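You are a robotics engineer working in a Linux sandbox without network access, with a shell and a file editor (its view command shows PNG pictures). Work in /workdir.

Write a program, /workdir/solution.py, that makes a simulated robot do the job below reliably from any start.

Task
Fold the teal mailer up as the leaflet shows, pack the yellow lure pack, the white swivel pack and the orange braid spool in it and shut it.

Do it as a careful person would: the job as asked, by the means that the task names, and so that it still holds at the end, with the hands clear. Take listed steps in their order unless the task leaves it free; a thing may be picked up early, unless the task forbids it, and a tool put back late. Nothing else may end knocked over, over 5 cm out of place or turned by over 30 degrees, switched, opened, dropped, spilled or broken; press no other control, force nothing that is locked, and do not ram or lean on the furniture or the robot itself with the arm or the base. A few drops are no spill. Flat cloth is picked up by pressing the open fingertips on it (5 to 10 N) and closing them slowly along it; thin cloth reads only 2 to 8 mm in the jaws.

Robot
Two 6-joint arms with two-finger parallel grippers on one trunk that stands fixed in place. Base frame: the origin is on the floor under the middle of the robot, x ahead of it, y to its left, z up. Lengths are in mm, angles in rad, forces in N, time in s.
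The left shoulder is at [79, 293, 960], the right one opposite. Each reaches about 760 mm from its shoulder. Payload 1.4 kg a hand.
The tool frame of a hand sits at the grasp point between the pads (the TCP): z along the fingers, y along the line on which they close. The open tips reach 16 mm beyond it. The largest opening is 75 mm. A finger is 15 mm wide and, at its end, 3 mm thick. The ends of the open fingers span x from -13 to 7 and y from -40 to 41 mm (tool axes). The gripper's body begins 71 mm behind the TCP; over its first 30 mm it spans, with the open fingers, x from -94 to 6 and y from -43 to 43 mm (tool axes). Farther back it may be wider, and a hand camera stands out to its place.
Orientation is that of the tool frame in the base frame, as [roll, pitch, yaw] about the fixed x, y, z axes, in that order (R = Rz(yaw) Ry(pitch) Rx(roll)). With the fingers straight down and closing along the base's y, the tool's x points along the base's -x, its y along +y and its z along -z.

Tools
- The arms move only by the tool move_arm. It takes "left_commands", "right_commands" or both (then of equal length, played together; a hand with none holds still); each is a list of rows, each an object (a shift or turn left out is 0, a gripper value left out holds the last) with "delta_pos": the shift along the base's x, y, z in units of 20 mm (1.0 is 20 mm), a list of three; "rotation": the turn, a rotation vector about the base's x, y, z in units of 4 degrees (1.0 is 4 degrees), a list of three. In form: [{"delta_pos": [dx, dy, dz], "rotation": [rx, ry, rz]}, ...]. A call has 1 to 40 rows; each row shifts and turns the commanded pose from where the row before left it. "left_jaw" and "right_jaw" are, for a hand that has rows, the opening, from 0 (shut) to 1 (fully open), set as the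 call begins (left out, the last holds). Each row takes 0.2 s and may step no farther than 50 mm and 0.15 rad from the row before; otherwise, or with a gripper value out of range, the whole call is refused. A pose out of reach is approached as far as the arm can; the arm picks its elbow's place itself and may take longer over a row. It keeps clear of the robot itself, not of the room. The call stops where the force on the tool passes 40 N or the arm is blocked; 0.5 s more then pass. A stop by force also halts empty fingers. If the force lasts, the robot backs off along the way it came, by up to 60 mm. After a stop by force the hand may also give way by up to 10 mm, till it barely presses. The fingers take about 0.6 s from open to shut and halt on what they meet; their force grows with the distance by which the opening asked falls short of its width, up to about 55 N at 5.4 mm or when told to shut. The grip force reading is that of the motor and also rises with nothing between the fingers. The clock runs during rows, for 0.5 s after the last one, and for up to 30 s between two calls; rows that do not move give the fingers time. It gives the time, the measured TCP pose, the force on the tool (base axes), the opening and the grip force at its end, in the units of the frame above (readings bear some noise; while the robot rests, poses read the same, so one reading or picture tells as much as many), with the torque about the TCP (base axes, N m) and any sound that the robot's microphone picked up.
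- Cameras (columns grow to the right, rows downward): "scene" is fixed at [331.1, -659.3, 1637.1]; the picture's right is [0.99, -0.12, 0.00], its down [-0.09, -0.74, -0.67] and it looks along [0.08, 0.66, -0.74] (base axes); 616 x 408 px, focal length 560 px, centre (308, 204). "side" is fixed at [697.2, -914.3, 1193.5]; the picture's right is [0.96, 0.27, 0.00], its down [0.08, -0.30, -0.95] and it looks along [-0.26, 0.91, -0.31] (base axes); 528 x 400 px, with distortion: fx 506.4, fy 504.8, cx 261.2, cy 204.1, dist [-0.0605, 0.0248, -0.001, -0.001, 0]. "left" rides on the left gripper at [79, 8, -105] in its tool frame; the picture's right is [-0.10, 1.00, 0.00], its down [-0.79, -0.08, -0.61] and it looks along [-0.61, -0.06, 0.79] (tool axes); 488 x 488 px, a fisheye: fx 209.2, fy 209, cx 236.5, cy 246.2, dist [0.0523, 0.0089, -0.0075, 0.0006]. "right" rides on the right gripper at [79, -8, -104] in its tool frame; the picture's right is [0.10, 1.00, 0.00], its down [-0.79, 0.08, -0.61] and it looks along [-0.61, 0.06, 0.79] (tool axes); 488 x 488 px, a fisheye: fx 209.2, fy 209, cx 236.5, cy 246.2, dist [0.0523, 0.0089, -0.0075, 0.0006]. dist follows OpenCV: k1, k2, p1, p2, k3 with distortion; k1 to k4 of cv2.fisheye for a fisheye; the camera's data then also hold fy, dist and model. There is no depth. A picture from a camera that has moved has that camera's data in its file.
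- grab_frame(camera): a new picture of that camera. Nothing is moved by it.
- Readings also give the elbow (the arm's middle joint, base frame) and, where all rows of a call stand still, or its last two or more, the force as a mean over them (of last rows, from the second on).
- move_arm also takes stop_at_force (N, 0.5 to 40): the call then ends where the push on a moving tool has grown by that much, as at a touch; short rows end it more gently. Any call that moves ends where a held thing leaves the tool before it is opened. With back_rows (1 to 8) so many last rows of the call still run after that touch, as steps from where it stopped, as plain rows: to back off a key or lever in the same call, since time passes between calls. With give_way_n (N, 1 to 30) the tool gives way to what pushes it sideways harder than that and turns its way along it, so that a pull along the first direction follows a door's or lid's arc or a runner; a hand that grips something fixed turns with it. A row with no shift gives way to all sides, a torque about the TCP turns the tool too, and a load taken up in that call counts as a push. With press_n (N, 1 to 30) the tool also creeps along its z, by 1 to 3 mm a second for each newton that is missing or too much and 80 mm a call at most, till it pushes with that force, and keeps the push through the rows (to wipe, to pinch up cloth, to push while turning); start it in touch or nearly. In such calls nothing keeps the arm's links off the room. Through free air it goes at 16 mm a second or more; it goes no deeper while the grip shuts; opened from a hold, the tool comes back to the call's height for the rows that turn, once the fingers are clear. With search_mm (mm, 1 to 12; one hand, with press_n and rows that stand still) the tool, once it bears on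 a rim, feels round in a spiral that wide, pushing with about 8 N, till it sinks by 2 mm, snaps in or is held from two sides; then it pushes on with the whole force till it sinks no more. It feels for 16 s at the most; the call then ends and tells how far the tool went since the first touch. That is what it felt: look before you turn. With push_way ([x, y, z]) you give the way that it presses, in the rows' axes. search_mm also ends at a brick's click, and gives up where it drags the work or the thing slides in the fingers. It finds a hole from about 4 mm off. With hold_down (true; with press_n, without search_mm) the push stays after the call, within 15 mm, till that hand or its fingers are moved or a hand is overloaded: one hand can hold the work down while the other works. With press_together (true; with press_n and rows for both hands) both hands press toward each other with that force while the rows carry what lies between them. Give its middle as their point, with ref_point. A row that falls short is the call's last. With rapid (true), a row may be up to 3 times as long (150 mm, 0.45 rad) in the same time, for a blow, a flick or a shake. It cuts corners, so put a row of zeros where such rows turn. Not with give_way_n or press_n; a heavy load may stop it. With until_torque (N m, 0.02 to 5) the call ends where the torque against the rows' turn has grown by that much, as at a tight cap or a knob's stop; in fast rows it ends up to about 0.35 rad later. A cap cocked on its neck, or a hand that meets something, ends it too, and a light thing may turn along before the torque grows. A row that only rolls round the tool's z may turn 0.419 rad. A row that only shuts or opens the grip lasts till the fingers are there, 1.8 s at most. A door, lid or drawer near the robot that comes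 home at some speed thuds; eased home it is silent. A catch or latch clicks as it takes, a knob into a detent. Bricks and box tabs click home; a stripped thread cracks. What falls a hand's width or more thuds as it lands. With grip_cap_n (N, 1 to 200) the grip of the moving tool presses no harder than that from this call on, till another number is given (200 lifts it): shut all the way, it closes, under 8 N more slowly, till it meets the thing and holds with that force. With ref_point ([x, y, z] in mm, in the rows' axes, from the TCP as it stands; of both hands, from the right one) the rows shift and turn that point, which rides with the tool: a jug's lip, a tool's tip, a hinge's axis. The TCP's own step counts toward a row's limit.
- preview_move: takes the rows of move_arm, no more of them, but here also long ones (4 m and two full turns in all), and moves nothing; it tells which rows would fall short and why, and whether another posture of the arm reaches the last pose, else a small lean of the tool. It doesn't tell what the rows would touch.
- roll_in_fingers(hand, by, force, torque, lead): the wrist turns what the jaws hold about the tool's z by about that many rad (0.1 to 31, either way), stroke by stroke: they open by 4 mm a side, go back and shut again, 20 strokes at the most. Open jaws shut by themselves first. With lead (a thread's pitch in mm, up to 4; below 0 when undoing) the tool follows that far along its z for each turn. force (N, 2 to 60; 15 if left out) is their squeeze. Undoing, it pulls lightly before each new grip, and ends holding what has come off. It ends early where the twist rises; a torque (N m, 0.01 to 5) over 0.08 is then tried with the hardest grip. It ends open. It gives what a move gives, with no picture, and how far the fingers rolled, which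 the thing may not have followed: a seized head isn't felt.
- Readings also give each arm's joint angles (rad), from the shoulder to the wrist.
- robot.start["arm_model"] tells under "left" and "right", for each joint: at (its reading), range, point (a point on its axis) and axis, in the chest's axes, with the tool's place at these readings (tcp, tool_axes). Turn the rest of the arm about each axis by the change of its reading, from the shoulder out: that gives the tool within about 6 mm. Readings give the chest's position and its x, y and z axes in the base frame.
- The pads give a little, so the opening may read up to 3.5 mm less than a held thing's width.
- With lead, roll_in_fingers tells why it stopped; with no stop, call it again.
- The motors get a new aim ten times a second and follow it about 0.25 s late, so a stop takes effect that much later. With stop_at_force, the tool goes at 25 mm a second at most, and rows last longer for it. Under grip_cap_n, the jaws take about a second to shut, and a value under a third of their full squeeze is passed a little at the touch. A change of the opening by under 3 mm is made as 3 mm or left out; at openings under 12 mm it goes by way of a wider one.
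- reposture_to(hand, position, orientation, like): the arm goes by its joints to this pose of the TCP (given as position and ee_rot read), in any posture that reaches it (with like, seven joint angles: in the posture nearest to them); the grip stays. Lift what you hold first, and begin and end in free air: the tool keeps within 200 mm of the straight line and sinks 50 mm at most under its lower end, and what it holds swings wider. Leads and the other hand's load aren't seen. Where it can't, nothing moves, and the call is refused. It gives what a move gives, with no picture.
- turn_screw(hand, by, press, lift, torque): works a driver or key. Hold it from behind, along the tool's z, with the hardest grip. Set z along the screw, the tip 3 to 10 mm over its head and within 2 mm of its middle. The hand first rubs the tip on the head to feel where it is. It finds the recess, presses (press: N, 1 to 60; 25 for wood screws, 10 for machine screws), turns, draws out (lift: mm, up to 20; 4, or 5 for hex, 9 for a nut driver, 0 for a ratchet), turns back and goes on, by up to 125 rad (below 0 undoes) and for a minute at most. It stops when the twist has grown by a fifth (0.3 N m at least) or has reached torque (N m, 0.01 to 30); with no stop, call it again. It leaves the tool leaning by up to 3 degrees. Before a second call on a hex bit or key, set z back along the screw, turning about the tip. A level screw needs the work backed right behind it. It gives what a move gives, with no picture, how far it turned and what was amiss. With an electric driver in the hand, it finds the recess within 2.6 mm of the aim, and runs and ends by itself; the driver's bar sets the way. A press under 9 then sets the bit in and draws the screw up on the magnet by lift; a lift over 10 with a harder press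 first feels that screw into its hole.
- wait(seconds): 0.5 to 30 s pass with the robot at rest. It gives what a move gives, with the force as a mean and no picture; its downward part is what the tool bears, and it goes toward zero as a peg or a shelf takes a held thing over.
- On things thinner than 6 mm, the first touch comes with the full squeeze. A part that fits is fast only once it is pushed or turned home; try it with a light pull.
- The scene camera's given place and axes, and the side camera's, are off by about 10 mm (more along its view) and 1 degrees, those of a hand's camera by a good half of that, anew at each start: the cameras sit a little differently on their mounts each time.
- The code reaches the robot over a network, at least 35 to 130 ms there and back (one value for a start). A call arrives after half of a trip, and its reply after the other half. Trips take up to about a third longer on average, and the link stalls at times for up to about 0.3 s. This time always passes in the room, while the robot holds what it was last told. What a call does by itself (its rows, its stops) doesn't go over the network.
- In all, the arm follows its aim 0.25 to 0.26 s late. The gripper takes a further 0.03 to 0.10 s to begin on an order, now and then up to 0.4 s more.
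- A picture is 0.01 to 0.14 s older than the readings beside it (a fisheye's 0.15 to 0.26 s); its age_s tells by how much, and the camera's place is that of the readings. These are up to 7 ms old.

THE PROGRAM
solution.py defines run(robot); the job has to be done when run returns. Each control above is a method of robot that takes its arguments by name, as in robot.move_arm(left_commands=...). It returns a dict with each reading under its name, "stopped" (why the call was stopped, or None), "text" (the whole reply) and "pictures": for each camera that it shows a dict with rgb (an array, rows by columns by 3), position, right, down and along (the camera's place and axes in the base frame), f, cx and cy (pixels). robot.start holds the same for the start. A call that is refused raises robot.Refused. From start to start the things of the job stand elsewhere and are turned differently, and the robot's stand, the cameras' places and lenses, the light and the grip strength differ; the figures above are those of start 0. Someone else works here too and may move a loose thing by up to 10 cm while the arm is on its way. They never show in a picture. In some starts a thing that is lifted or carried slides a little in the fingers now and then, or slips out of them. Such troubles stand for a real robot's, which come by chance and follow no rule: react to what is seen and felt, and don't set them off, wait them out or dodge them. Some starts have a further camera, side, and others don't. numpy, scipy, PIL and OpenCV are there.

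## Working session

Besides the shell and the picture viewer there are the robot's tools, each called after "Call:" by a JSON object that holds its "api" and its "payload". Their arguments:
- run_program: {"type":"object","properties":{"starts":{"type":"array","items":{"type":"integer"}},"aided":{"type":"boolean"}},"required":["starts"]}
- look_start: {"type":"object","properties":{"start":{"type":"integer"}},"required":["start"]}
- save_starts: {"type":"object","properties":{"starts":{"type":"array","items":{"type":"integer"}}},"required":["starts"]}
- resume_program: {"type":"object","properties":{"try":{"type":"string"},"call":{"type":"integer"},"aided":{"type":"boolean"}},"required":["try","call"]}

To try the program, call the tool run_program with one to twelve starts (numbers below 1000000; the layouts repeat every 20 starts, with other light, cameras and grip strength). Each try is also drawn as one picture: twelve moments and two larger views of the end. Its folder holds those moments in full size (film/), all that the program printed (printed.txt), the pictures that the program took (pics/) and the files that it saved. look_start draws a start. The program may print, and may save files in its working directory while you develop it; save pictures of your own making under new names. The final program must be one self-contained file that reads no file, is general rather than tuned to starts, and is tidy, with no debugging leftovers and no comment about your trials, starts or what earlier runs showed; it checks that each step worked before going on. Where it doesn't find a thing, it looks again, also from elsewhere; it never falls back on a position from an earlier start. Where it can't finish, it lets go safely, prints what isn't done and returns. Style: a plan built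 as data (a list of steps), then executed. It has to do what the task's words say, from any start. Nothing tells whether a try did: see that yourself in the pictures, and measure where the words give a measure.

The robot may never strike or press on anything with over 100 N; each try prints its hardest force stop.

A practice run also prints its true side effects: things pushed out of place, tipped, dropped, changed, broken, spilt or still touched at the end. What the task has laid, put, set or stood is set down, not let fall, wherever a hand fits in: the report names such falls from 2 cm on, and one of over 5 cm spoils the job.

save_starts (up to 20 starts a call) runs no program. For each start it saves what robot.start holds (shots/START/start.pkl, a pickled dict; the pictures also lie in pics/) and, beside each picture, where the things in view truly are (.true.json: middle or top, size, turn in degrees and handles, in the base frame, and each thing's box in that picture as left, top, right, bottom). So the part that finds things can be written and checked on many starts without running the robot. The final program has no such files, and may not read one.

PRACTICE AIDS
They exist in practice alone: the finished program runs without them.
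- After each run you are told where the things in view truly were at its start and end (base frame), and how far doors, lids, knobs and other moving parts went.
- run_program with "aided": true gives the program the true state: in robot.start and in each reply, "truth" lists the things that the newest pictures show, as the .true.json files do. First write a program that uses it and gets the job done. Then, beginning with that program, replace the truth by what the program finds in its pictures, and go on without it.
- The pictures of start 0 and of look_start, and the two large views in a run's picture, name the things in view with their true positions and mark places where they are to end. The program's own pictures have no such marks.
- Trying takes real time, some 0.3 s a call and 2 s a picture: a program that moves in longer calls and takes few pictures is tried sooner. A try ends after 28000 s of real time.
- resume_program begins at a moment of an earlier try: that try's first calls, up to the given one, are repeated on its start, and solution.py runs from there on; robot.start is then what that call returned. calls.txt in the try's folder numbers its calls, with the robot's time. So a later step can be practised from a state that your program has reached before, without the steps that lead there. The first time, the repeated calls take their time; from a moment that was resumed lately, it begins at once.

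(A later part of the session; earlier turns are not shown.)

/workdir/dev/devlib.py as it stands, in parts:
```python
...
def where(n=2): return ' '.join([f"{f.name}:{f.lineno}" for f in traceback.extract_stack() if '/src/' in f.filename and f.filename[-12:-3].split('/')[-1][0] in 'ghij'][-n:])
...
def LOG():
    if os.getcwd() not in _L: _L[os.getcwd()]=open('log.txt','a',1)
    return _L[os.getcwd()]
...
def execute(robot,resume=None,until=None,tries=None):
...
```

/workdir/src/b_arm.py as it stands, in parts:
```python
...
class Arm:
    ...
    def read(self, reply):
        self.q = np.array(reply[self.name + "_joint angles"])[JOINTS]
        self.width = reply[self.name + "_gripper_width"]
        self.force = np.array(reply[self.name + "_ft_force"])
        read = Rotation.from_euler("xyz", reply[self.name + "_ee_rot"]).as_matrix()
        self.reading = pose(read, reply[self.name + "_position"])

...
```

```bash
cd /workdir && cat src/i_pack.py src/j_shut.py; cat dev/devlib.py
```

```text
from h_steps import *
# ---------------------------------------------------------------- steps: packing

# Where a thing is set down on the mailer's floor, the way that the hand's camera faces
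# then, and how far the hand tilts clear of the lid.
Berth = namedtuple("Berth", "u v facing tilt")
BERTHS = {LURE: Berth(17, -5, -90, 15), SWIVELS: Berth(-14, -34, 180, 0), SPOOL: Berth(-15, 33, 180, 0)}
LEANS = 25, 17


def choose_grip(job, name):
    """The hand's pose and opening on a thing, and the thing with its x along the pads."""
    rig, (frame, (length, width, height)) = job.rig, job.things[name]
    liked = yaw_of(job.box) + BERTHS[name].facing
    if length == width:
        ways = [(liked + swing, (length, width, height)) for swing in range(0, 360, 30)]
    else:
        ways = [(yaw_of(frame) + swing, (width, length, height) if swing % 180 else (length, width, height))
                for swing in range(0, 360, 90)]
    choices = []
    for (facing, size), lean in product(ways, LEANS):
        grip = finger(frame[:3, 3] - (height / 2 - 6) * Z, facing, 90 - lean, heading(facing))
        postures = [rig.arms["right"].reach(above(grip, rise), 0.01) for rise in (0, 70)]
        if size[1] < OPENING - 12 and all(q is not None for q in postures):
            for spare in (18, 10):
                room = rig.clearance("right", postures, size[1] + spare, job.blocks(but=name)).min()
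                cost = abs(wrap(facing - liked)) / 90 + 1.5 * (size[1] < length) + max(3 - room, 0) - spare / 10 - lean / 16
                choices.append((cost, grip, size[1] + spare, Thing(pose(turn(Z, facing), frame[:3, 3]), size)))
    if not choices:
        raise Trouble(f"the {name} is out of reach")
    return min(choices, key=lambda choice: choice[0])[1:]


def pick_up(job, name):
    rig, arm = job.rig, job.rig.arms["right"]
    job.find(name)
    rig.travel("left", PARK["left"])
    for _ in range(4):
        grip, opening, thing = choose_grip(job, name)
        rig.travel("right", above(grip, 70), opening)
        if job.inside(thing):
            job.glance("right")
            break
        if job.look_for(rig.look("right"), [name]):
            job.find(name)
        elif np.linalg.norm(gap(job.things[name].pose, thing.pose)[:3]) < 12:
            break
    grip, opening, thing = choose_grip(job, name)
    rig.slide("right", above(grip, 25), jaw=opening)
    rig.settle("right")
    rig.slide("right", grip)
    if rig.settle("right", tries=3)[2] > 7:
        raise Trouble(f"the fingers came down on the {name}")
    rig.hold("right", rows=8, jaws={"right": 0}, grip_cap_n=25)
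    rig.log(name, rig.robot.last['right_grasp_force'], hands=["right"])
    if abs(arm.width - thing.size[1]) > 6:
        rig.hold("right", rows=3, jaws={"right": opening}, grip_cap_n=200)
        raise Trouble(f"the {name} is not between the fingers")
    held = inverse(arm.tip()) @ thing.pose
    held[1, 3] = 0
    job.origin, job.held = grip, Thing(held, thing.size)
    job.set_down.discard(name)
    del job.things[name]
    job.place(job.box)
    radius = thing.size[2] / 2
    corners = np.array([(x, y, 0) for x in (-1, 0, 1) for y in (-1, 1)]) * (np.divide(thing.size, 2) - radius)
    arm.burden = np.c_[apply(held, corners), np.full(len(corners), radius)]
    rig.slide("right", above(grip, TABLE + 84 - grip[2, 3]))


def still_held(job):
    return job.held is not None and job.rig.arms["right"].width > job.held.size[1] - 6


def release(job):
    rig, arm = job.rig, job.rig.arms["right"]
    rig.push["right"], job.held, arm.burden = np.zeros(3), None, np.zeros((0, 4))
    rig.hold("right")
    rig.hold("right", rows=3, jaws={"right": arm.width + 7}, grip_cap_n=200)


def put_back(job):
    """Set down what the hand carries where it came from."""
    if still_held(job):
        job.rig.travel("right", above(job.origin, 70))
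        job.rig.slide("right", job.origin)
    release(job)


def set_in(job, name):
    rig, (u, v, facing, tilt) = job.rig, BERTHS[name]
    axes = turn(Y, -tilt) @ turn(Z, facing)
    rise = (CARD + np.abs(axes[2]) @ job.held.size) / 2

    def hand(clear, u=u):
        return job.box @ pose(axes, (u, v, rise + clear)) @ inverse(job.held.pose)

    def check_hold(view):
        if not still_held(job):
            raise Trouble(f"the {name} slipped out")
        now = inverse(view.tip) @ sight_held(view, name, Thing(view.tip @ job.held.pose, job.held.size))
        rig.log('slid', i3(gap(job.held.pose, now) * [1, 1, 1, 57, 57, 57]), hands=[])
        job.held = Thing(now, job.held.size)

    rig.travel("right", hand(76, u - 12))
    check_hold(job.glance("right"))
    rig.slide("right", hand(66))
    rig.settle("right")
    rig.slide("right", hand(25))
    check_hold(rig.look("right"))
    rig.slide("right", hand(22))
    rig.settle("right")
    rig.slide("right", hand(4))
    rig.push["right"] = -2 * Z
    rig.slide("right", hand(0))
    rig.hold("right", rows=2)
    rig.log('set', hands=["right"])
    if not still_held(job):
        raise Trouble(f"the {name} slipped out")
    if rig.miss("right")[2] > 24:
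        rig.push["right"] = np.zeros(3)
        rig.slide("right", hand(76))
        raise Trouble(f"the {name} does not go down")
    out = hand(75)
    job.things[name] = Thing(job.box @ pose(turn(Z, facing), (u, v, rise)), job.held.size)
    job.set_down.add(name)
    release(job)
    rig.slide("right", behind(rig.aim("right"), 18), out)


def extent(job, name):
    """The least and greatest u, v and z of a thing in the mailer's frame."""
    corners = apply(inverse(job.box), corners_of(job.things[name]))
    return corners.min(0), corners.max(0)


def push_back(job, name):
    """Slide a thing to the back wall with the shut fingers, to make room for the others."""
    rig, (low, high), width = job.rig, extent(job, name), job.things[name].size[1]

    def at(u, z):
        return job.box @ pose(turn(Y, -15) @ turn(X, 20) @ aim(-Z, -Y), (u, (low[1] + high[1]) / 2, z))

    start = (low[0] + high[0] - width) / 2 - 12
    rig.travel("left", PARK["left"])
    rig.travel("right", at(start - 2, 75), 0)
    job.glance("right")
    rig.slide("right", at(start, 9), step=10)
    rig.settle("right", 1.5)
    rig.slide("right", at(FRONT - CARD / 2 - width - 2, 9), step=3)
    rig.insist("right", job.box[:3, 0], 1.0)
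    rig.log('pushed', hands=["right"])
    rig.push["right"] = np.zeros(3)
    rig.slide("right", at(0, 12), at(-5, 75), step=10)


def stowed(job, name):
    """Whether a thing was set down in the mailer, clear of where the tuck and the wings go."""
    if name not in job.things or (name not in job.set_down and job.setbacks < 3):
        return False
    low, high = extent(job, name)
    job.rig.log('extent', name, i3(low), i3(high), hands=[])
    return low[0] > -48 and high[0] < FRONT + 4 and max(-low[1], high[1]) < 81 and high[2] < WALL - 8


def packed(job, name):
    return stowed(job, name) and (name != LURE or extent(job, name)[0][0] > 10 or job.setbacks > 2)


def pack(job, name):
    if job.holder is not None or apart(job.box, PACKING) > 60:
        move_mailer(job, PACKING)
        let_go(job)
    if job.setbacks:
        job.find(name)
    if not stowed(job, name):
        pick_up(job, name)
        set_in(job, name)
        job.find(name)
    if stowed(job, name) and not packed(job, name):
        push_back(job, name)
        job.find(name)


def all_stowed(job):
    return all(stowed(job, name) for name in SIZES)


def tidy_contents(job):
    for name in SIZES:
        if not stowed(job, name):
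            pack(job, name)
from i_pack import *
# ---------------------------------------------------------------- steps: the lid

LID_STATIONS = {"left": station(410, 85, 15), "right": station(405, 105)}
SHUTTING = station(415, 70, -90)
# Spots of the mailer to look at, and from which azimuth, elevation and distance.
AT_LID = {hand: ((30, side * 40, 110), side * 125, 28, 260) for hand, side in SIGN.items()}
AT_FRONT = (0, 0, 60), 207, 31, 329
AT_BACK = (0, 0, 60), -30, 20, 260


def fold_tuck(job):
    """Pinch the tuck flap and turn it past square, the lid leaning back to meet it."""
    rig, hand, slant = job.rig, "right", np.radians(50)
    hold_for(job, hand, LID_STATIONS[hand])
    grip = pose(aim(-np.cos(slant) * X + np.sin(slant) * Y, -Y), (LID_END + 22, -35, 0))

    def at(tuck, lid):
        return job.panel("tuck", lid=lid, tuck=tuck) @ grip

    rig.travel(hand, behind(at(job.angles["tuck"], job.angles["lid"]), 75), 36)
    job.glance(hand)
    start, most = (job.angles["tuck"], job.angles["lid"]), (108 + 4 * job.setbacks, -22)
    rig.slide(hand, behind(at(*start), 55))
    rig.settle(hand, 1.5)
    rig.slide(hand, at(*start))
    rig.hold(hand, rows=4, jaws={hand: 0})
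    rig.log('pinched', hands=[hand])
    job.expect({"tuck": 61})
    rig.slide(hand, *(at(*a) for a in arc(start, most)))
    rig.wait(12)
    rig.log('twisted', hands=[hand])
    rig.slide(hand, *(at(*a) for a in arc(most, (62, start[1]))))
    rig.hold(hand, rows=3, jaws={hand: 30})
    rig.slide(hand, behind(at(62, start[1]), 70), step=12)
    job.observe(hand, *AT_LID[hand])


def fold_wing(job, hand):
    """Push a wing round with one finger and squeeze it against the lid, the other behind it."""
    rig, side, wing = job.rig, SIGN[hand], f"{hand} wing"
    hold_for(job, hand, LID_STATIONS[hand])
    lid = job.panel("lid")

    def at(angle, radius, swing, width):
        out, _, up = on_flap(angle, radius, 1.5)
        give = 4 * np.cos(np.radians(angle)) if 0 < angle < 90 else 0
        return lid @ pose(turn(side * X, swing) @ aim(-side * Y - 0.22 * X, -X),
                          (LID_START + 49, side * (WING + out), up + give - width / 2))

    start = min(job.angles[wing], 5) - 28
    rig.travel(hand, above(at(start, 90, 0, 0), 30), 0)
    job.glance(hand)
    lid = job.panel("lid")
    job.expect({wing: 94})
    most = min(157 + 5 * job.setbacks, 167)
    rig.slide(hand, at(start, 58, 0, 0), at(start, 30, 0, 0), step=12)
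    for angle, radius, swing, width in ((12, 30, 14, 0), (28, 30, 30, 0), (45, 30, 42, 0), (60, 33, 42, 0),
                                        (75, 36, 25, 0), (86, 36, 8, 22), (90, 36, 0, 50), (105, 36, 0, 48),
                                        (122, 36, 0, 38), (136, 36, 0, 29), (149, 36, 0, 22), (most, 36, 0, 112 - 0.6 * most)):
        way = lid[:3, :3] @ turn(side * X, min(angle, 110)) @ Z
        rig.push[hand] = np.interp(angle, (120, 162), (2.0, 1)) * way
        rig.slide(hand, at(angle, radius, swing, width), step=5, jaw=width)
        if angle < 80:
            rig.insist(hand, way, 4, within=2.0, tries=3)
        rig.log(angle, hands=[hand])
    rig.wait(12)
    rig.log('held', hands=[hand])
    rig.push[hand] = np.zeros(3)
    rig.slide(hand, at(140, 30, 0, 26), jaw=26)
    rig.slide(hand, at(90, 20, 0, 26), at(35, 35, 0, 26))
    rig.slide(hand, pose(place=lid[:3, :3] @ (25, side * 40, 0)) @ rig.aim(hand), step=15)
    job.observe(hand, *AT_LID[hand])


def bring_to_shut(job):
    if job.holder is not None or apart(job.box, SHUTTING) > 45:
        if job.holder != "right":
            let_go(job)
            take_hold(job, "right")
        move_mailer(job, SHUTTING)
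        let_go(job)
        job.observe("left", *AT_FRONT)


def lower_lid(job):
    """Bear down on the ridge between lid and tuck, which also keeps the mailer from sliding."""
    rig, hand = job.rig, "left"
    bring_to_shut(job)
    axes = job.box[:3, :3] @ turn(-Y, 24) @ aim(-Z, -Y)

    def ridge(lid):
        return apply(MAILER.frames({**job.angles, "lid": lid})["tuck"], (LID_END + 9, 0, -CARD / 2))

    rig.travel(hand, pose(axes, apply(job.box, ridge(job.angles["lid"]) + 45 * Z)), 0)
    job.glance(hand)
    start = job.angles["lid"]
    rig.slide(hand, pose(axes, apply(job.box, ridge(start) + 10 * Z)))
    rig.settle(hand)
    job.expect({"lid": 34})
    for lid in np.arange(start, 66, 8):
        u, _, z = ridge(lid) - (FRONT, 0, WALL)
        down = min(5, (120 + lid) / max(-u, 1))
        rig.push[hand] = -down * Z - (lid > start) * (120 + lid + u * down) / z * job.box[:3, 0]
        rig.slide(hand, pose(axes, apply(job.box, ridge(lid) + Z)), step=5)
    rig.wait(4)
    rig.push[hand] = np.zeros(3)
    rig.slide(hand, *(pose(axes, apply(job.box, ridge(lid) + Z)) for lid in (50, 35)))
    let_up(rig, hand, 35)
    job.observe(hand, *AT_FRONT)


def tuck_in(job):
    """With one hand behind the mailer, push the tuck in and bring it down inside the front
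    wall; the pushing hand's other finger then presses the lid home."""
    rig, hand, fence, radius = job.rig, "left", "right", 32
    if job.angles["lid"] < 22:
        lower_lid(job)
    rest = np.array([job.angles["lid"], job.angles["tuck"]])

    def touch(lid, tuck):
        return apply(job.panel("tuck", lid=lid, tuck=tuck), (LID_END + radius, 0, -CARD / 2))

    def span(tuck):
        return 2 * radius * np.cos(np.radians(tuck / 2)) + 5

    def at(lid, tuck):
        lean = job.box[:3, :3] @ turn(-Y, max(lid + tuck / 2 - 90, 12))
        return pose(lean @ aim(-Z, -Y), touch(lid, tuck) + lean[:, 0] * span(tuck) / 2)

    def go(lid, tuck):
        levers = np.degrees([touch(lid + 1, tuck), touch(lid, tuck + 1)] - touch(lid, tuck))
        rig.push[hand] = np.linalg.pinv(levers) @ (2.9 * ((lid, tuck) - rest) + 20)
        rig.push[fence] = -job.box[:3, 0] * max(rig.push[hand] @ job.box[:3, 0], 0)
        rig.play({hand: rig.line(hand, [at(lid, tuck)], 3), fence: [rig.arms[fence].wanted]}, {hand: span(tuck)})
        rig.settle(hand, 1.5, 3, 0.03)
        rig.log(round(lid), round(tuck), i3(job.box[:3,:3].T@rig.push[hand]), hands=[hand, fence])

    stop = finger((FRONT + CARD, 0, 45), 0, 30, -Y)
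    rig.travel(fence, behind(job.box @ stop, 50), 0)
    job.glance(fence)
    stop = job.box @ stop
    rig.slide(fence, behind(stop, 8))
    rig.settle(fence)
    rig.slide(fence, stop, step=3)
    rig.travel(hand, above(at(*rest), 40), span(rest[1]))
    job.glance(hand)
    rig.slide(hand, above(at(*rest), 12))
    rig.settle(hand)
    rig.slide(hand, at(*rest), step=4)
    for lid, tuck in ((45, 68), (52, 78), (53, 90), (54, 102), (55, 114)):
        go(lid, tuck)
    job.expect({"lid": 45, "tuck": 68})
    for lid in (59, 63, 67):
        go(lid, 114)

    def on_lid(lid, lean, width):
        axes = job.box[:3, :3] @ turn(-Y, lean)
        place = apply(job.panel("lid", lid=lid), (LID_START + 67 + (lid - 67) / 4, 0, -CARD / 2))
        return pose(axes @ aim(-Z, -Y), place - axes[:, 0] * width / 2)

    for lid, lean, forward, down, width in ((69, 25, 3, 3, 40), (73, 17, 1, 3.5, 40), (78, 9, 0, 4, 46),
                                            (84, 1, 0, 4, 50), (91, -6, 0, 4, 50)):
        rig.push[hand], rig.push[fence] = forward * job.box[:3, 0] - down * Z, -forward * job.box[:3, 0]
        rig.play({hand: rig.line(hand, [on_lid(lid, lean, width)], 3), fence: [rig.arms[fence].wanted]}, {hand: width})
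        rig.log(lid, hands=[hand])
        if rig.miss(hand)[2] > 9:
            break
    if lid == 91 and rig.insist(hand, -Z, 8) < 6:
        rig.wait(15)
        job.expect({"lid": 91})
        job.fix({"tuck": 89})
    rig.log('shut', hands=[hand])
    rig.push[fence] = np.zeros(3)
    let_up(rig, hand, 90)
    rig.slide(fence, behind(stop, 60))
    rig.travel(hand, PARK[hand])
    job.observe(fence, *AT_BACK)
    if job.angles["lid"] < 80:
        job.expect({"lid": job.angles["lid"], "tuck": 68})
        job.observe(hand, *AT_FRONT)
import sys, pickle, os, glob, traceback, time
sys.path.insert(0,'/workdir/src')
from k_plan import *
np.set_printoptions(precision=1,suppress=True,linewidth=200)
def i3(v): return ','.join(str(int(round(x))) for x in v)
import builtins; builtins.i3=i3
class Spy:
    "counts calls, keeps the last truth"
    def __init__(s,robot,n=0): s._r=robot; s.n=n; s.start=robot.start; s.Refused=robot.Refused; s.truth={}; s.fresh=[]; s._t(robot.start)
    def _t(s,r):
        s.fresh=[t['name'].replace('teal mailer ','') for t in r.get('truth',[])]
        for t in r.get('truth',[]): s.truth[t['name'].replace('teal mailer ','')]=t
    def __getattr__(s,k):
        if k.startswith('_'): raise AttributeError(k)
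        def f(**kw):
            s.n+=1; r=getattr(s._r,k)(**kw); s._t(r); s.last=r
            if r.get('heard'): print('SOUND',s.n,r.get('heard'))
            if r.get('stopped'): print('STOP',s.n,where(),r['stopped'][:90])
            return r
        return f
def where(n=2): return ' '.join([f"{f.name}:{f.lineno}" for f in traceback.extract_stack() if '/src/' in f.filename and f.filename[-12:-3].split('/')[-1][0] in 'ghij'][-n:])
LONG={'front':'front wall','back':'back wall','lid':'lid','tuck':'tuck flap'}
for _s in HANDS:
    for _a,_b in (('front ear','front ear'),('back ear','back ear'),('outer','outer wall'),('rim','wall top'),('inner','inner wall'),('wing','lid wing')): LONG[f'{_s} {_a}']=f'{_s} {_b}'
def short(k): return ''.join(w[0] for w in k.split())
def true_box(rig):
    m=rig.robot.truth['teal mailer']; return pose(turn(Z,m['yaw']+90),[*m['centre'][:2],741.5])
def true_angles(rig): return {k:rig.robot.truth[v]['now'] for k,v in LONG.items() if v in rig.robot.truth}
def true_item(rig,name):
    m=rig.robot.truth[name]; return pose(turn(Z,m['yaw']),m['centre'])
def angles(rig):
    m=rig.robot.truth['teal mailer']; d=rig.robot.__dict__.setdefault('shown',{}); out=[]
    for k,v in true_angles(rig).items():
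        if abs(v-d.get(k,0))>1.5: d[k]=v; out.append(f'{short(k)}={v:.0f}')
    return f"box {m['centre'][0]:.0f},{m['centre'][1]:.0f} {m['yaw']+90:.0f} "+(f"z{m['centre'][2]-741:.0f} t{m['tilt']} " if m.get('tilt') else '')+' '.join(out)
def _log(rig,*a,hands=('left',)):
    if 'teal mailer' not in rig.robot.truth:
        print('.',rig.robot.n,*a,*[f"{h[0]} m {i3(rig.miss(h))} w{rig.arms[h].width:.0f}" for h in hands],file=LOG()); return
    B=true_box(rig); out=[]
    for h in hands:
        A=rig.arms[h]; out.append(f"{h[0]} {i3(apply(inverse(B),A.tip()[:3,3]))} m {i3(B[:3,:3].T@rig.miss(h))} w{A.width:.0f} f {i3(B[:3,:3].T@A.force)}")
    print('.',rig.robot.n,*a,*out,angles(rig),file=LOG())
Rig.log=_log
_L={}
def LOG():
    if os.getcwd() not in _L: _L[os.getcwd()]=open('log.txt','a',1)
    return _L[os.getcwd()]
def keep(view,name):
    pickle.dump({k:v for k,v in view.__dict__.items() if k not in('tealness','teal_level','teal')},open(name+'.view','wb'))
def loadview(path):
    d=pickle.load(open(path,'rb')); v=View.__new__(View); v.__dict__.update(d)
    red,green,blue=cv2.split(v.rgb.astype(np.float32)); v.tealness=(green+blue-2*red)/(red+green+blue+30); v.teal_level=green+blue-red
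    v.teal=np.clip((v.tealness-.08)/.27,0,1)
    if 'free' not in d:
        v.free=v.inside(np.dstack(np.indices(v.rgb.shape[:2])[::-1])); arms=pickle.load(open(os.path.dirname(path)+'/arms.pkl','rb'))
        for h,(q,w) in v.truth['arms'].items(): v.hide(*arms[h].balls(q,w))
    return v
_look=Rig.look
def _looked(rig,hand):
    v=_look(rig,hand); v.name=hand; job=getattr(rig,'job',None)
    if job is not None and job.box is not None:
        v.truth=dict(prior=(job.box,dict(job.angles)),unknown=set(job.unknown),fixed=set(job.fixed),things=dict(job.things),tag=where(1),where=[where()],held=getattr(job,'held',None))
        if 'teal mailer' in rig.robot.truth: v.truth.update(box=true_box(rig),angles=true_angles(rig),fresh=list(rig.robot.fresh),all=dict(rig.robot.truth))
        keep(v,f'v{rig.robot.n:04d}')
    return v
Rig.look=_looked
_play=Rig.play
def _logged(rig,paths,jaws=None,**o):
    if 'teal mailer' in getattr(rig.robot,'truth',{}):
        rec=dict(n=rig.robot.n,where=where(),paths={h:[rig.arms[h].wanted]+list(p) for h,p in paths.items()},q={h:a.q for h,a in rig.arms.items()},
             w={h:(jaws or {}).get(h,a.width) for h,a in rig.arms.items()},B=true_box(rig),A=true_angles(rig))
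        pickle.dump(rec,open('paths.pkl','ab'))
    return _play(rig,paths,jaws,**o)
Rig.play=_logged
class SpyJob(Job):
    def see(s,view):
        rig=s.rig; unk=set(s.unknown); ok=Job.see(s,view); t=f"see {view.name[0]} {where(1)} {'' if ok else 'LOST'} {'UNSURE' if s.unknown else ''}"
        if 'teal mailer' in rig.robot.truth:
            e=inverse(true_box(rig))@s.box; a=true_angles(rig)
            t+=f" e {i3(e[:3,3])} {i3(np.degrees(rotvec(e[:3,:3])))} "+' '.join(f"{short(k)}~{s.angles[k]:.0f}/{a[k]:.0f}" for k in a if k in unk or abs(s.angles[k]-a[k])>7)
        else: t+=f" at {i3(s.box[:3,3])} {yaw_of(s.box):.0f} "+' '.join(f"{short(k)}~{s.angles[k]:.0f}" for k in unk)
        rig.log(t,hands=[])
        if not ok: print(rig.robot.n,t)
        return ok
    def look_for(s,view,names):
        miss=Job.look_for(s,view,names); rig=s.rig
        for n in names:
            t='look_for '+n[:3]+' '+where(1)
            if n in miss: t+=' MISSED'; print(rig.robot.n,t)
            elif n in rig.robot.truth:
                m=rig.robot.truth[n]; th=s.things[n]; B=true_box(rig)
                t+=f" e {i3(th.pose[:3,3]-m['centre'])} {wrap(2*(yaw_of(th.pose)-m['yaw']))/2:.0f} inbox {i3(apply(inverse(s.box),th.pose[:3,3]))} true {i3(apply(inverse(B),m['centre']))} tilt {m['tilt']} {th.size}"
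            else: t+=f" {i3(s.things[n].pose[:3,3])} inbox {i3(apply(inverse(s.box),s.things[n].pose[:3,3]))}"
            rig.log(t,hands=[])
        return miss
def savejob(job,i):
    rig=job.rig; rob=rig.robot; rig.robot=None; pickle.dump((job,rob.n,rob.truth,i),open(f'ck_{rob.n}.pkl','wb')); rig.robot=rob
    if not os.path.exists('arms.pkl'): pickle.dump(rig.arms,open('arms.pkl','wb'))
def loadjob(robot,run,n):
    job,n,truth,i=pickle.load(open(glob.glob(f'/workdir/runs/{run:03d}_*/ck_{n}.pkl')[0],'rb'))
    job.rig.robot=Spy(robot,n); job.rig.robot.truth={**truth,**job.rig.robot.truth}
    for k,v in Job(job.rig).__dict__.items(): job.__dict__.setdefault(k,v)
    return job,i
def execute(robot,resume=None,until=None,tries=None):
    import k_plan
    if tries: k_plan.TRIES=tries
    if resume: job,first=loadjob(robot,*resume)
    else: job,first=SpyJob(Rig(Spy(robot))),0; job.rig.job=job
    t0=time.time(); line=[]
    for i,step in enumerate(make_plan()):
        if i<first: continue
        print('==',step.text,file=LOG()); ok=carry_out(job,step); rig=job.rig
        a=true_angles(rig) if 'teal mailer' in rig.robot.truth else job.angles; d=job.__dict__.setdefault('told',{})
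        ch=[k for k in a if abs(a[k]-d.get(k,0))>4]; d.update({k:a[k] for k in ch})
        print(f"{i}:{rig.robot.n}",'' if ok else 'FAILED '+step.text,' '.join(f'{short(k)}{a[k]:.0f}' for k in ch),end=' | ')
        if not ok: break
        savejob(job,i+1)
        if until and until in step.text: break
    if not until: carry_out(job,Step('away',withdraw,hands_clear))
    print(f'{time.time()-t0:.0f} s'); return job
panel_poses=MAILER.frames; ITEMS=SIZES
```

View /workdir/runs/072_start105/film.png

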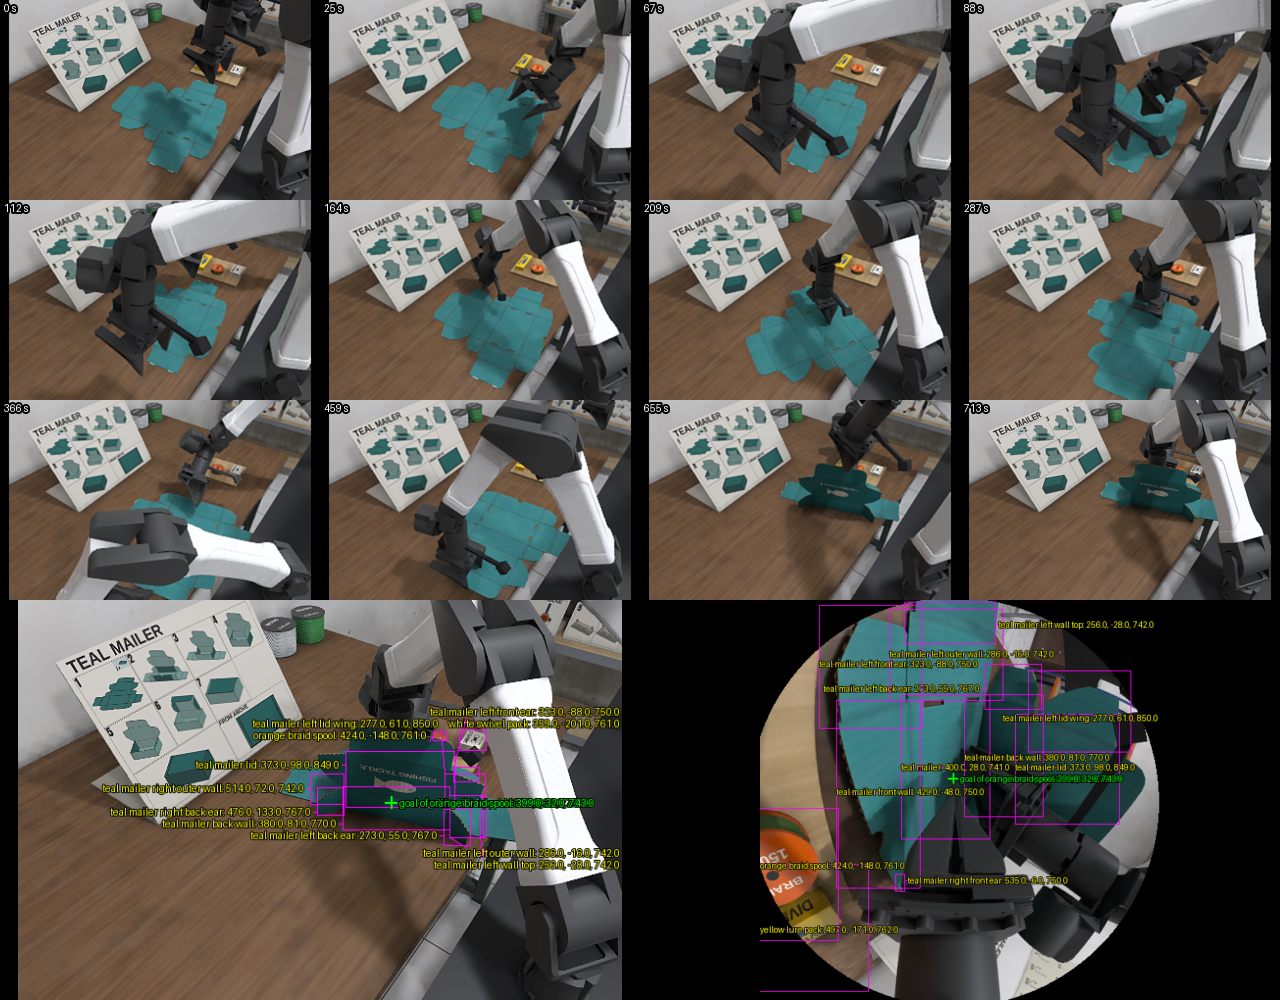

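```bash
cd /workdir && python - <<'E'
import re
s=open('dev/devlib.py').read()
s=s.replace("""            if r.get('stopped'): print('STOP',s.n,where(),r['stopped'][:90])
""","""            if r.get('stopped'): print('STOP',s.n,where(),r['stopped'][:90])
            if k=='move_arm' and (r.get('stopped') or 'out of reach' in r.get('text','')): print('TEXT',s.n,where(3),r['text'][:900],file=LOG())
""")
open('dev/devlib.py','w').write(s)
E
cat > solution.py <<'E'
import sys; sys.path.insert(0,'/workdir/dev')
from devlib import *
def run(robot): execute(robot,tries=3,until='raise the front')
E
ls runs/072_start105/pics | grep png | tail -20 | tr '\n' ' '; ls runs/072_start103/pics | grep png | tail -30 | tr '\n' ' '
```

```text
283_right.png 288_left.png 300_left.png 303_left.png 314_left.png 324_left.png 335_left.png 338_left.png 363_left.png 367_right.png 372_left.png 402_left.png 432_right.png 435_right.png 438_right.png 448_left.png 451_left.png 454_left.png 460_left.png 466_right.png 135_left.png 146_left.png 162_left.png 173_left.png 184_left.png 199_left.png 210_left.png 221_left.png 233_left.png 244_left.png 247_left.png 272_left.png 275_left.png 298_left.png 301_left.png 326_left.png 330_right.png 335_left.png 362_left.png 393_right.png 396_right.png 400_right.png 409_left.png 413_left.png 416_left.png 421_left.png 427_right.png 463_left.png 468_left.png 474_right.png 
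```

Call:
{"api": "run_program", "payload": {"starts": [103,105], "aided": true}}

```text
start 103: the program ran to its end; ended at 601 s after 383 calls; force stops 0; side effects: none; picture: runs/073_start103/film.png
truly, at the start (base frame, mm): teal mailer middle [395.0, 191.0, 741.0], turned -107.0 degrees; yellow lure pack middle [460.0, -189.0, 762.0], turned -89.0 degrees; teal mailer inside top [399.0, 189.0, 743.0], turned -107.0 degrees; white swivel pack middle [320.0, -201.0, 761.0], turned -89.0 degrees; orange braid spool middle [391.0, -170.0, 761.0], turned -89.0 degrees; teal mailer right front ear middle [284.0, 106.0, 741.0], turned to -0.0 degrees (shut 90.0, open 0.0); teal mailer right outer wall middle [360.0, 73.0, 741.0], turned to -0.0 degrees (shut 90.0, open 0.0); teal mailer front wall middle [316.0, 215.0, 741.0], turned to 0.0 degrees (shut 90.0, open 0.0); teal mailer right wall top middle [350.0, 42.0, 741.0], turned to 0.0 degrees (shut 90.0, open 0.0); teal mailer right inner wall middle [341.0, 12.0, 741.0], turned to 0.0 degrees (shut 90.0, open 0.0); order board middle [392.0, -190.0, 746.0], turned -89.0 degrees; teal mailer right back ear middle [440.0, 58.0, 741.0], turned to 0.0 degrees (shut 90.0, open 0.0); teal mailer back wall middle [475.0, 166.0, 741.0], turned to -0.0 degrees (shut 90.0, open 0.0); teal mailer left front ear middle [351.0, 323.0, 741.0], turned to -0.0 degrees (shut 90.0, open 0.0); teal mailer left outer wall middle [431.0, 308.0, 741.0], turned to -0.0 degrees (shut 90.0, open 0.0); teal mailer right lid wing middle [523.0, 44.0, 741.0], turned to 0.0 degrees (shut 90.0, open 0.0)
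truly, at the end (base frame, mm): teal mailer middle [371.0, 162.0, 741.0], turned 12.0 degrees; yellow lure pack middle [460.0, -189.0, 762.0], turned -89.0 degrees; teal mailer inside top [370.0, 165.0, 743.0], turned 12.0 degrees; white swivel pack middle [320.0, -201.0, 761.0], turned -89.0 degrees; orange braid spool middle [391.0, -170.0, 761.0], turned -89.0 degrees; teal mailer left lid wing middle [257.0, 202.0, 852.0], turned to 0.3 degrees (shut 90.0, open 0.0); teal mailer tuck flap middle [356.0, 230.0, 928.0], turned to 15.3 degrees (shut 90.0, open 0.0); teal mailer lid middle [358.0, 223.0, 851.0], turned to -10.4 degrees (shut 90.0, open 0.0); teal mailer left front ear middle [271.0, 81.0, 769.0], turned to -4.1 degrees (shut 90.0, open 0.0); teal mailer left back ear middle [251.0, 207.0, 769.0], turned to -40.8 degrees (shut 90.0, open 0.0); teal mailer front wall middle [382.0, 106.0, 770.0], turned to 84.8 degrees (shut 90.0, open 0.0); teal mailer left outer wall middle [251.0, 136.0, 742.0], turned to 0.0 degrees (shut 90.0, open 0.0); teal mailer left wall top middle [219.0, 130.0, 742.0], turned to -0.0 degrees (shut 90.0, open 0.0); teal mailer back wall middle [360.0, 214.0, 771.0], turned to 90.1 degrees (shut 90.0, open 0.0); teal mailer left inner wall middle [188.0, 123.0, 742.0], turned to -0.0 degrees (shut 90.0, open 0.0); teal mailer right lid wing middle [459.0, 245.0, 852.0], turned to 0.2 degrees (shut 90.0, open 0.0)
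truly, parts that move: teal mailer right front ear turns from 90 (shut) to 0 (open) degrees: -0 at the start, -16.3 to -0 on the way, -4.1 at the end; teal mailer right outer wall turns from 90 (shut) to 0 (open) degrees: -0 at the start, -0 to 0.1 on the way, 0.1 at the end; teal mailer front wall turns from 90 (shut) to 0 (open) degrees: 0 at the start, 0 to 142.2 on the way, 84.8 at the end; teal mailer right wall top turns from 90 (shut) to 0 (open) degrees: 0 at the start, -0.1 to 0 on the way, -0.1 at the end; teal mailer right inner wall turns from 90 (shut) to 0 (open) degrees: 0 at the start, 0 to 0 on the way, -0 at the end; teal mailer right back ear turns from 90 (shut) to 0 (open) degrees: 0 at the start, -72 to 0.2 on the way, -40.8 at the end; teal mailer back wall turns from 90 (shut) to 0 (open) degrees: -0 at the start, -0 to 159 on the way, 90.1 at the end; teal mailer left front ear turns from 90 (shut) to 0 (open) degrees: -0 at the start, -16.3 to -0 on the way, -4.1 at the end
[392.7 197.  741.4] -16.32 {'left': (16, 1.08, 2.82), 'right': (16, 0.91, 2.02)}
0:111   | 1:211   | 2:237  f15 | 3:263  t13 | 4:332  b95 l-10 lbe-41 rbe-41 | 5:383  f85 b90 lfe-4 rfe-4 | 300 s

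start 105: the program ran to its end; ended at 558 s after 369 calls; force stops 0; side effects: none; picture: runs/073_start105/film.png
truly, at the start (base frame, mm): teal mailer middle [382.0, 134.0, 741.0], turned -77.0 degrees; yellow lure pack middle [496.0, -172.0, 762.0], turned -82.0 degrees; teal mailer inside top [386.0, 135.0, 743.0], turned -77.0 degrees; white swivel pack middle [359.0, -201.0, 761.0], turned -82.0 degrees; orange braid spool middle [426.0, -161.0, 761.0], turned -82.0 degrees; teal mailer front wall middle [301.0, 116.0, 741.0], turned to 0.0 degrees (shut 90.0, open 0.0); order board middle [429.0, -181.0, 746.0], turned -82.0 degrees; teal mailer right front ear middle [327.0, 5.0, 741.0], turned to -0.0 degrees (shut 90.0, open 0.0); teal mailer left front ear middle [277.0, 227.0, 741.0], turned to -0.0 degrees (shut 90.0, open 0.0); teal mailer right outer wall middle [409.0, 14.0, 741.0], turned to -0.0 degrees (shut 90.0, open 0.0); teal mailer right inner wall middle [423.0, -48.0, 741.0], turned to 0.0 degrees (shut 90.0, open 0.0); teal mailer left outer wall middle [355.0, 253.0, 741.0], turned to -0.0 degrees (shut 90.0, open 0.0); teal mailer back wall middle [463.0, 152.0, 741.0], turned to -0.0 degrees (shut 90.0, open 0.0); teal mailer right wall top middle [416.0, -17.0, 741.0], turned to 0.0 degrees (shut 90.0, open 0.0); teal mailer left wall top middle [348.0, 285.0, 741.0], turned to 0.0 degrees (shut 90.0, open 0.0); teal mailer right back ear middle [486.0, 41.0, 741.0], turned to 0.0 degrees (shut 90.0, open 0.0)
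truly, at the end (base frame, mm): teal mailer middle [361.0, 159.0, 741.0], turned 15.0 degrees; yellow lure pack middle [496.0, -172.0, 762.0], turned -82.0 degrees; teal mailer inside top [360.0, 163.0, 743.0], turned 15.0 degrees; white swivel pack middle [359.0, -201.0, 761.0], turned -82.0 degrees; orange braid spool middle [426.0, -161.0, 761.0], turned -82.0 degrees; teal mailer left lid wing middle [245.0, 194.0, 852.0], turned to 0.2 degrees (shut 90.0, open 0.0); teal mailer tuck flap middle [343.0, 228.0, 928.0], turned to 13.6 degrees (shut 90.0, open 0.0); teal mailer lid middle [345.0, 221.0, 851.0], turned to -9.5 degrees (shut 90.0, open 0.0); teal mailer left front ear middle [265.0, 75.0, 769.0], turned to -0.6 degrees (shut 90.0, open 0.0); teal mailer front wall middle [375.0, 104.0, 770.0], turned to 84.6 degrees (shut 90.0, open 0.0); teal mailer left back ear middle [239.0, 199.0, 769.0], turned to -39.9 degrees (shut 90.0, open 0.0); teal mailer left outer wall middle [242.0, 128.0, 742.0], turned to 0.1 degrees (shut 90.0, open 0.0); teal mailer left wall top middle [211.0, 120.0, 742.0], turned to -0.0 degrees (shut 90.0, open 0.0); teal mailer back wall middle [347.0, 212.0, 771.0], turned to 89.6 degrees (shut 90.0, open 0.0); teal mailer left inner wall middle [180.0, 112.0, 742.0], turned to -0.0 degrees (shut 90.0, open 0.0); teal mailer right lid wing middle [444.0, 247.0, 852.0], turned to 0.2 degrees (shut 90.0, open 0.0)
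truly, parts that move: teal mailer front wall turns from 90 (shut) to 0 (open) degrees: 0 at the start, 0 to 142 on the way, 84.6 at the end; teal mailer right front ear turns from 90 (shut) to 0 (open) degrees: -0 at the start, -14.8 to -0 on the way, -0.6 at the end; teal mailer left front ear turns from 90 (shut) to 0 (open) degrees: -0 at the start, -14.8 to 0.2 on the way, -0.6 at the end; teal mailer right outer wall turns from 90 (shut) to 0 (open) degrees: -0 at the start, -0 to 0.1 on the way, 0 at the end; teal mailer right inner wall turns from 90 (shut) to 0 (open) degrees: 0 at the start, 0 to 0 on the way, 0 at the end; teal mailer left outer wall turns from 90 (shut) to 0 (open) degrees: -0 at the start, -0.1 to 0.1 on the way, 0.1 at the end; teal mailer back wall turns from 90 (shut) to 0 (open) degrees: -0 at the start, -0.1 to 158.5 on the way, 89.6 at the end; teal mailer right wall top turns from 90 (shut) to 0 (open) degrees: 0 at the start, 0 to 0 on the way, -0 at the end
[399.7 137.4 741.4] 12.91 {'left': (16, 1.02, 1.86), 'right': (16, 1.48, 3.0)}
0:111   | 1:199   | 2:224  f16 | 3:250  t13 | 4:316  b95 l-10 lbe-40 rbe-40 | 5:369  f85 b90 | 282 s
```

```bash
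cd /workdir && cat > tmp/mont.py <<'E'
import sys,glob,cv2,numpy as np
d=sys.argv[1]; a,b=int(sys.argv[2]),int(sys.argv[3])
fs=[f for f in sorted(glob.glob(f'runs/{d}/pics/*.png')) if a<=int(f.split('/')[-1][:-4].split('_')[0])<=b]
ims=[]
for f in fs[:20]:
    im=cv2.resize(cv2.imread(f),(320,320)); cv2.putText(im,f.split('/')[-1][:-4],(4,16),0,.6,(0,255,255),2); ims.append(im)
while len(ims)%5: ims.append(np.zeros_like(ims[0]))
cv2.imwrite('tmp/a.png',np.vstack([np.hstack(ims[i:i+5]) for i in range(0,len(ims),5)]))
E
python tmp/mont.py 072_start103 233 430; cat runs/072_start103/printed.txt; sed -n 225,300p runs/072_start103/calls.txt | awk '{printf "%s:%s:%s ",$1,$2,substr($4,1,1)}'
```

```text
Not yet done: bend the tuck's edge up.
Trouble trying to raise the back wall: the mailer was not found.
Trouble trying to raise the front wall: the arm was stopped: out of reach.
Trouble trying to raise the front wall: the arm was stopped: out of reach.
Trouble trying to raise the front wall: the arm was stopped: out of reach.
Trouble trying to raise the front wall: the arm was stopped: out of reach.
Trouble trying to raise the front wall: the arm was stopped: out of reach.
Trouble trying to take the hands away: the arm was stopped: out of reach.
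Trouble trying to take the hands away: the arm was stopped: out of reach.
Trouble trying to take the hands away: the arm was stopped: out of reach.
Trouble trying to take the hands away: the arm was stopped: out of reach.
Trouble trying to take the hands away: the arm was stopped: out of reach.
The hands are not clear.
Not done: raise the front wall; fold the left front ear in; fold the left back ear in; fold the right front ear in; fold the right back ear in; roll the right side over its ears; roll the left side over its ears; pack the yellow lure pack; pack the white swivel pack; pack the orange braid spool; clear the way for the tuck and the wings; fold the tuck; fold the right wing in; fold the left wing in; lower the lid; tuck the lid in.
225:327.9:m 226:329.2:m 227:330.0:m 228:330.9:m 229:332.1:m 230:333.1:m 231:334.7:m 232:345.2:w 233:346.4:m 234:348.6:m 235:351.6:m 236:352.9:w 237:353.0:g 238:357.1:m 239:358.4:w 240:358.5:g 241:360.5:m 242:361.2:m 243:362.1:m 244:362.9:m 245:363.6:m 246:364.4:m 247:365.4:m 248:373.6:m 249:374.6:m 250:375.4:m 251:376.2:m 252:377.7:m 253:378.7:m 254:380.2:m 255:381.9:m 256:392.5:w 257:393.9:m 258:395.9:m 259:398.7:m 260:400.0:w 261:400.1:g 262:403.7:m 263:405.0:w 264:405.1:g 265:407.1:m 266:407.9:m 267:408.6:m 268:409.4:m 269:410.2:m 270:411.0:m 271:411.8:m 272:412.6:m 273:413.6:m 274:421.8:m 275:422.6:m 276:423.9:m 277:424.8:m 278:425.7:m 279:427.2:m 280:428.8:m 281:429.8:m 282:440.4:w 283:441.6:m 284:443.6:m 285:446.4:m 286:447.7:w 287:447.8:g 288:453.0:m 289:456.8:m 290:458.1:w 291:458.2:g 292:459.8:m 293:460.6:m 294:462.0:m 295:463.3:w 296:463.3:g 297:464.7:m 298:465.5:m 299:466.3:m 300:468.3:m 
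```

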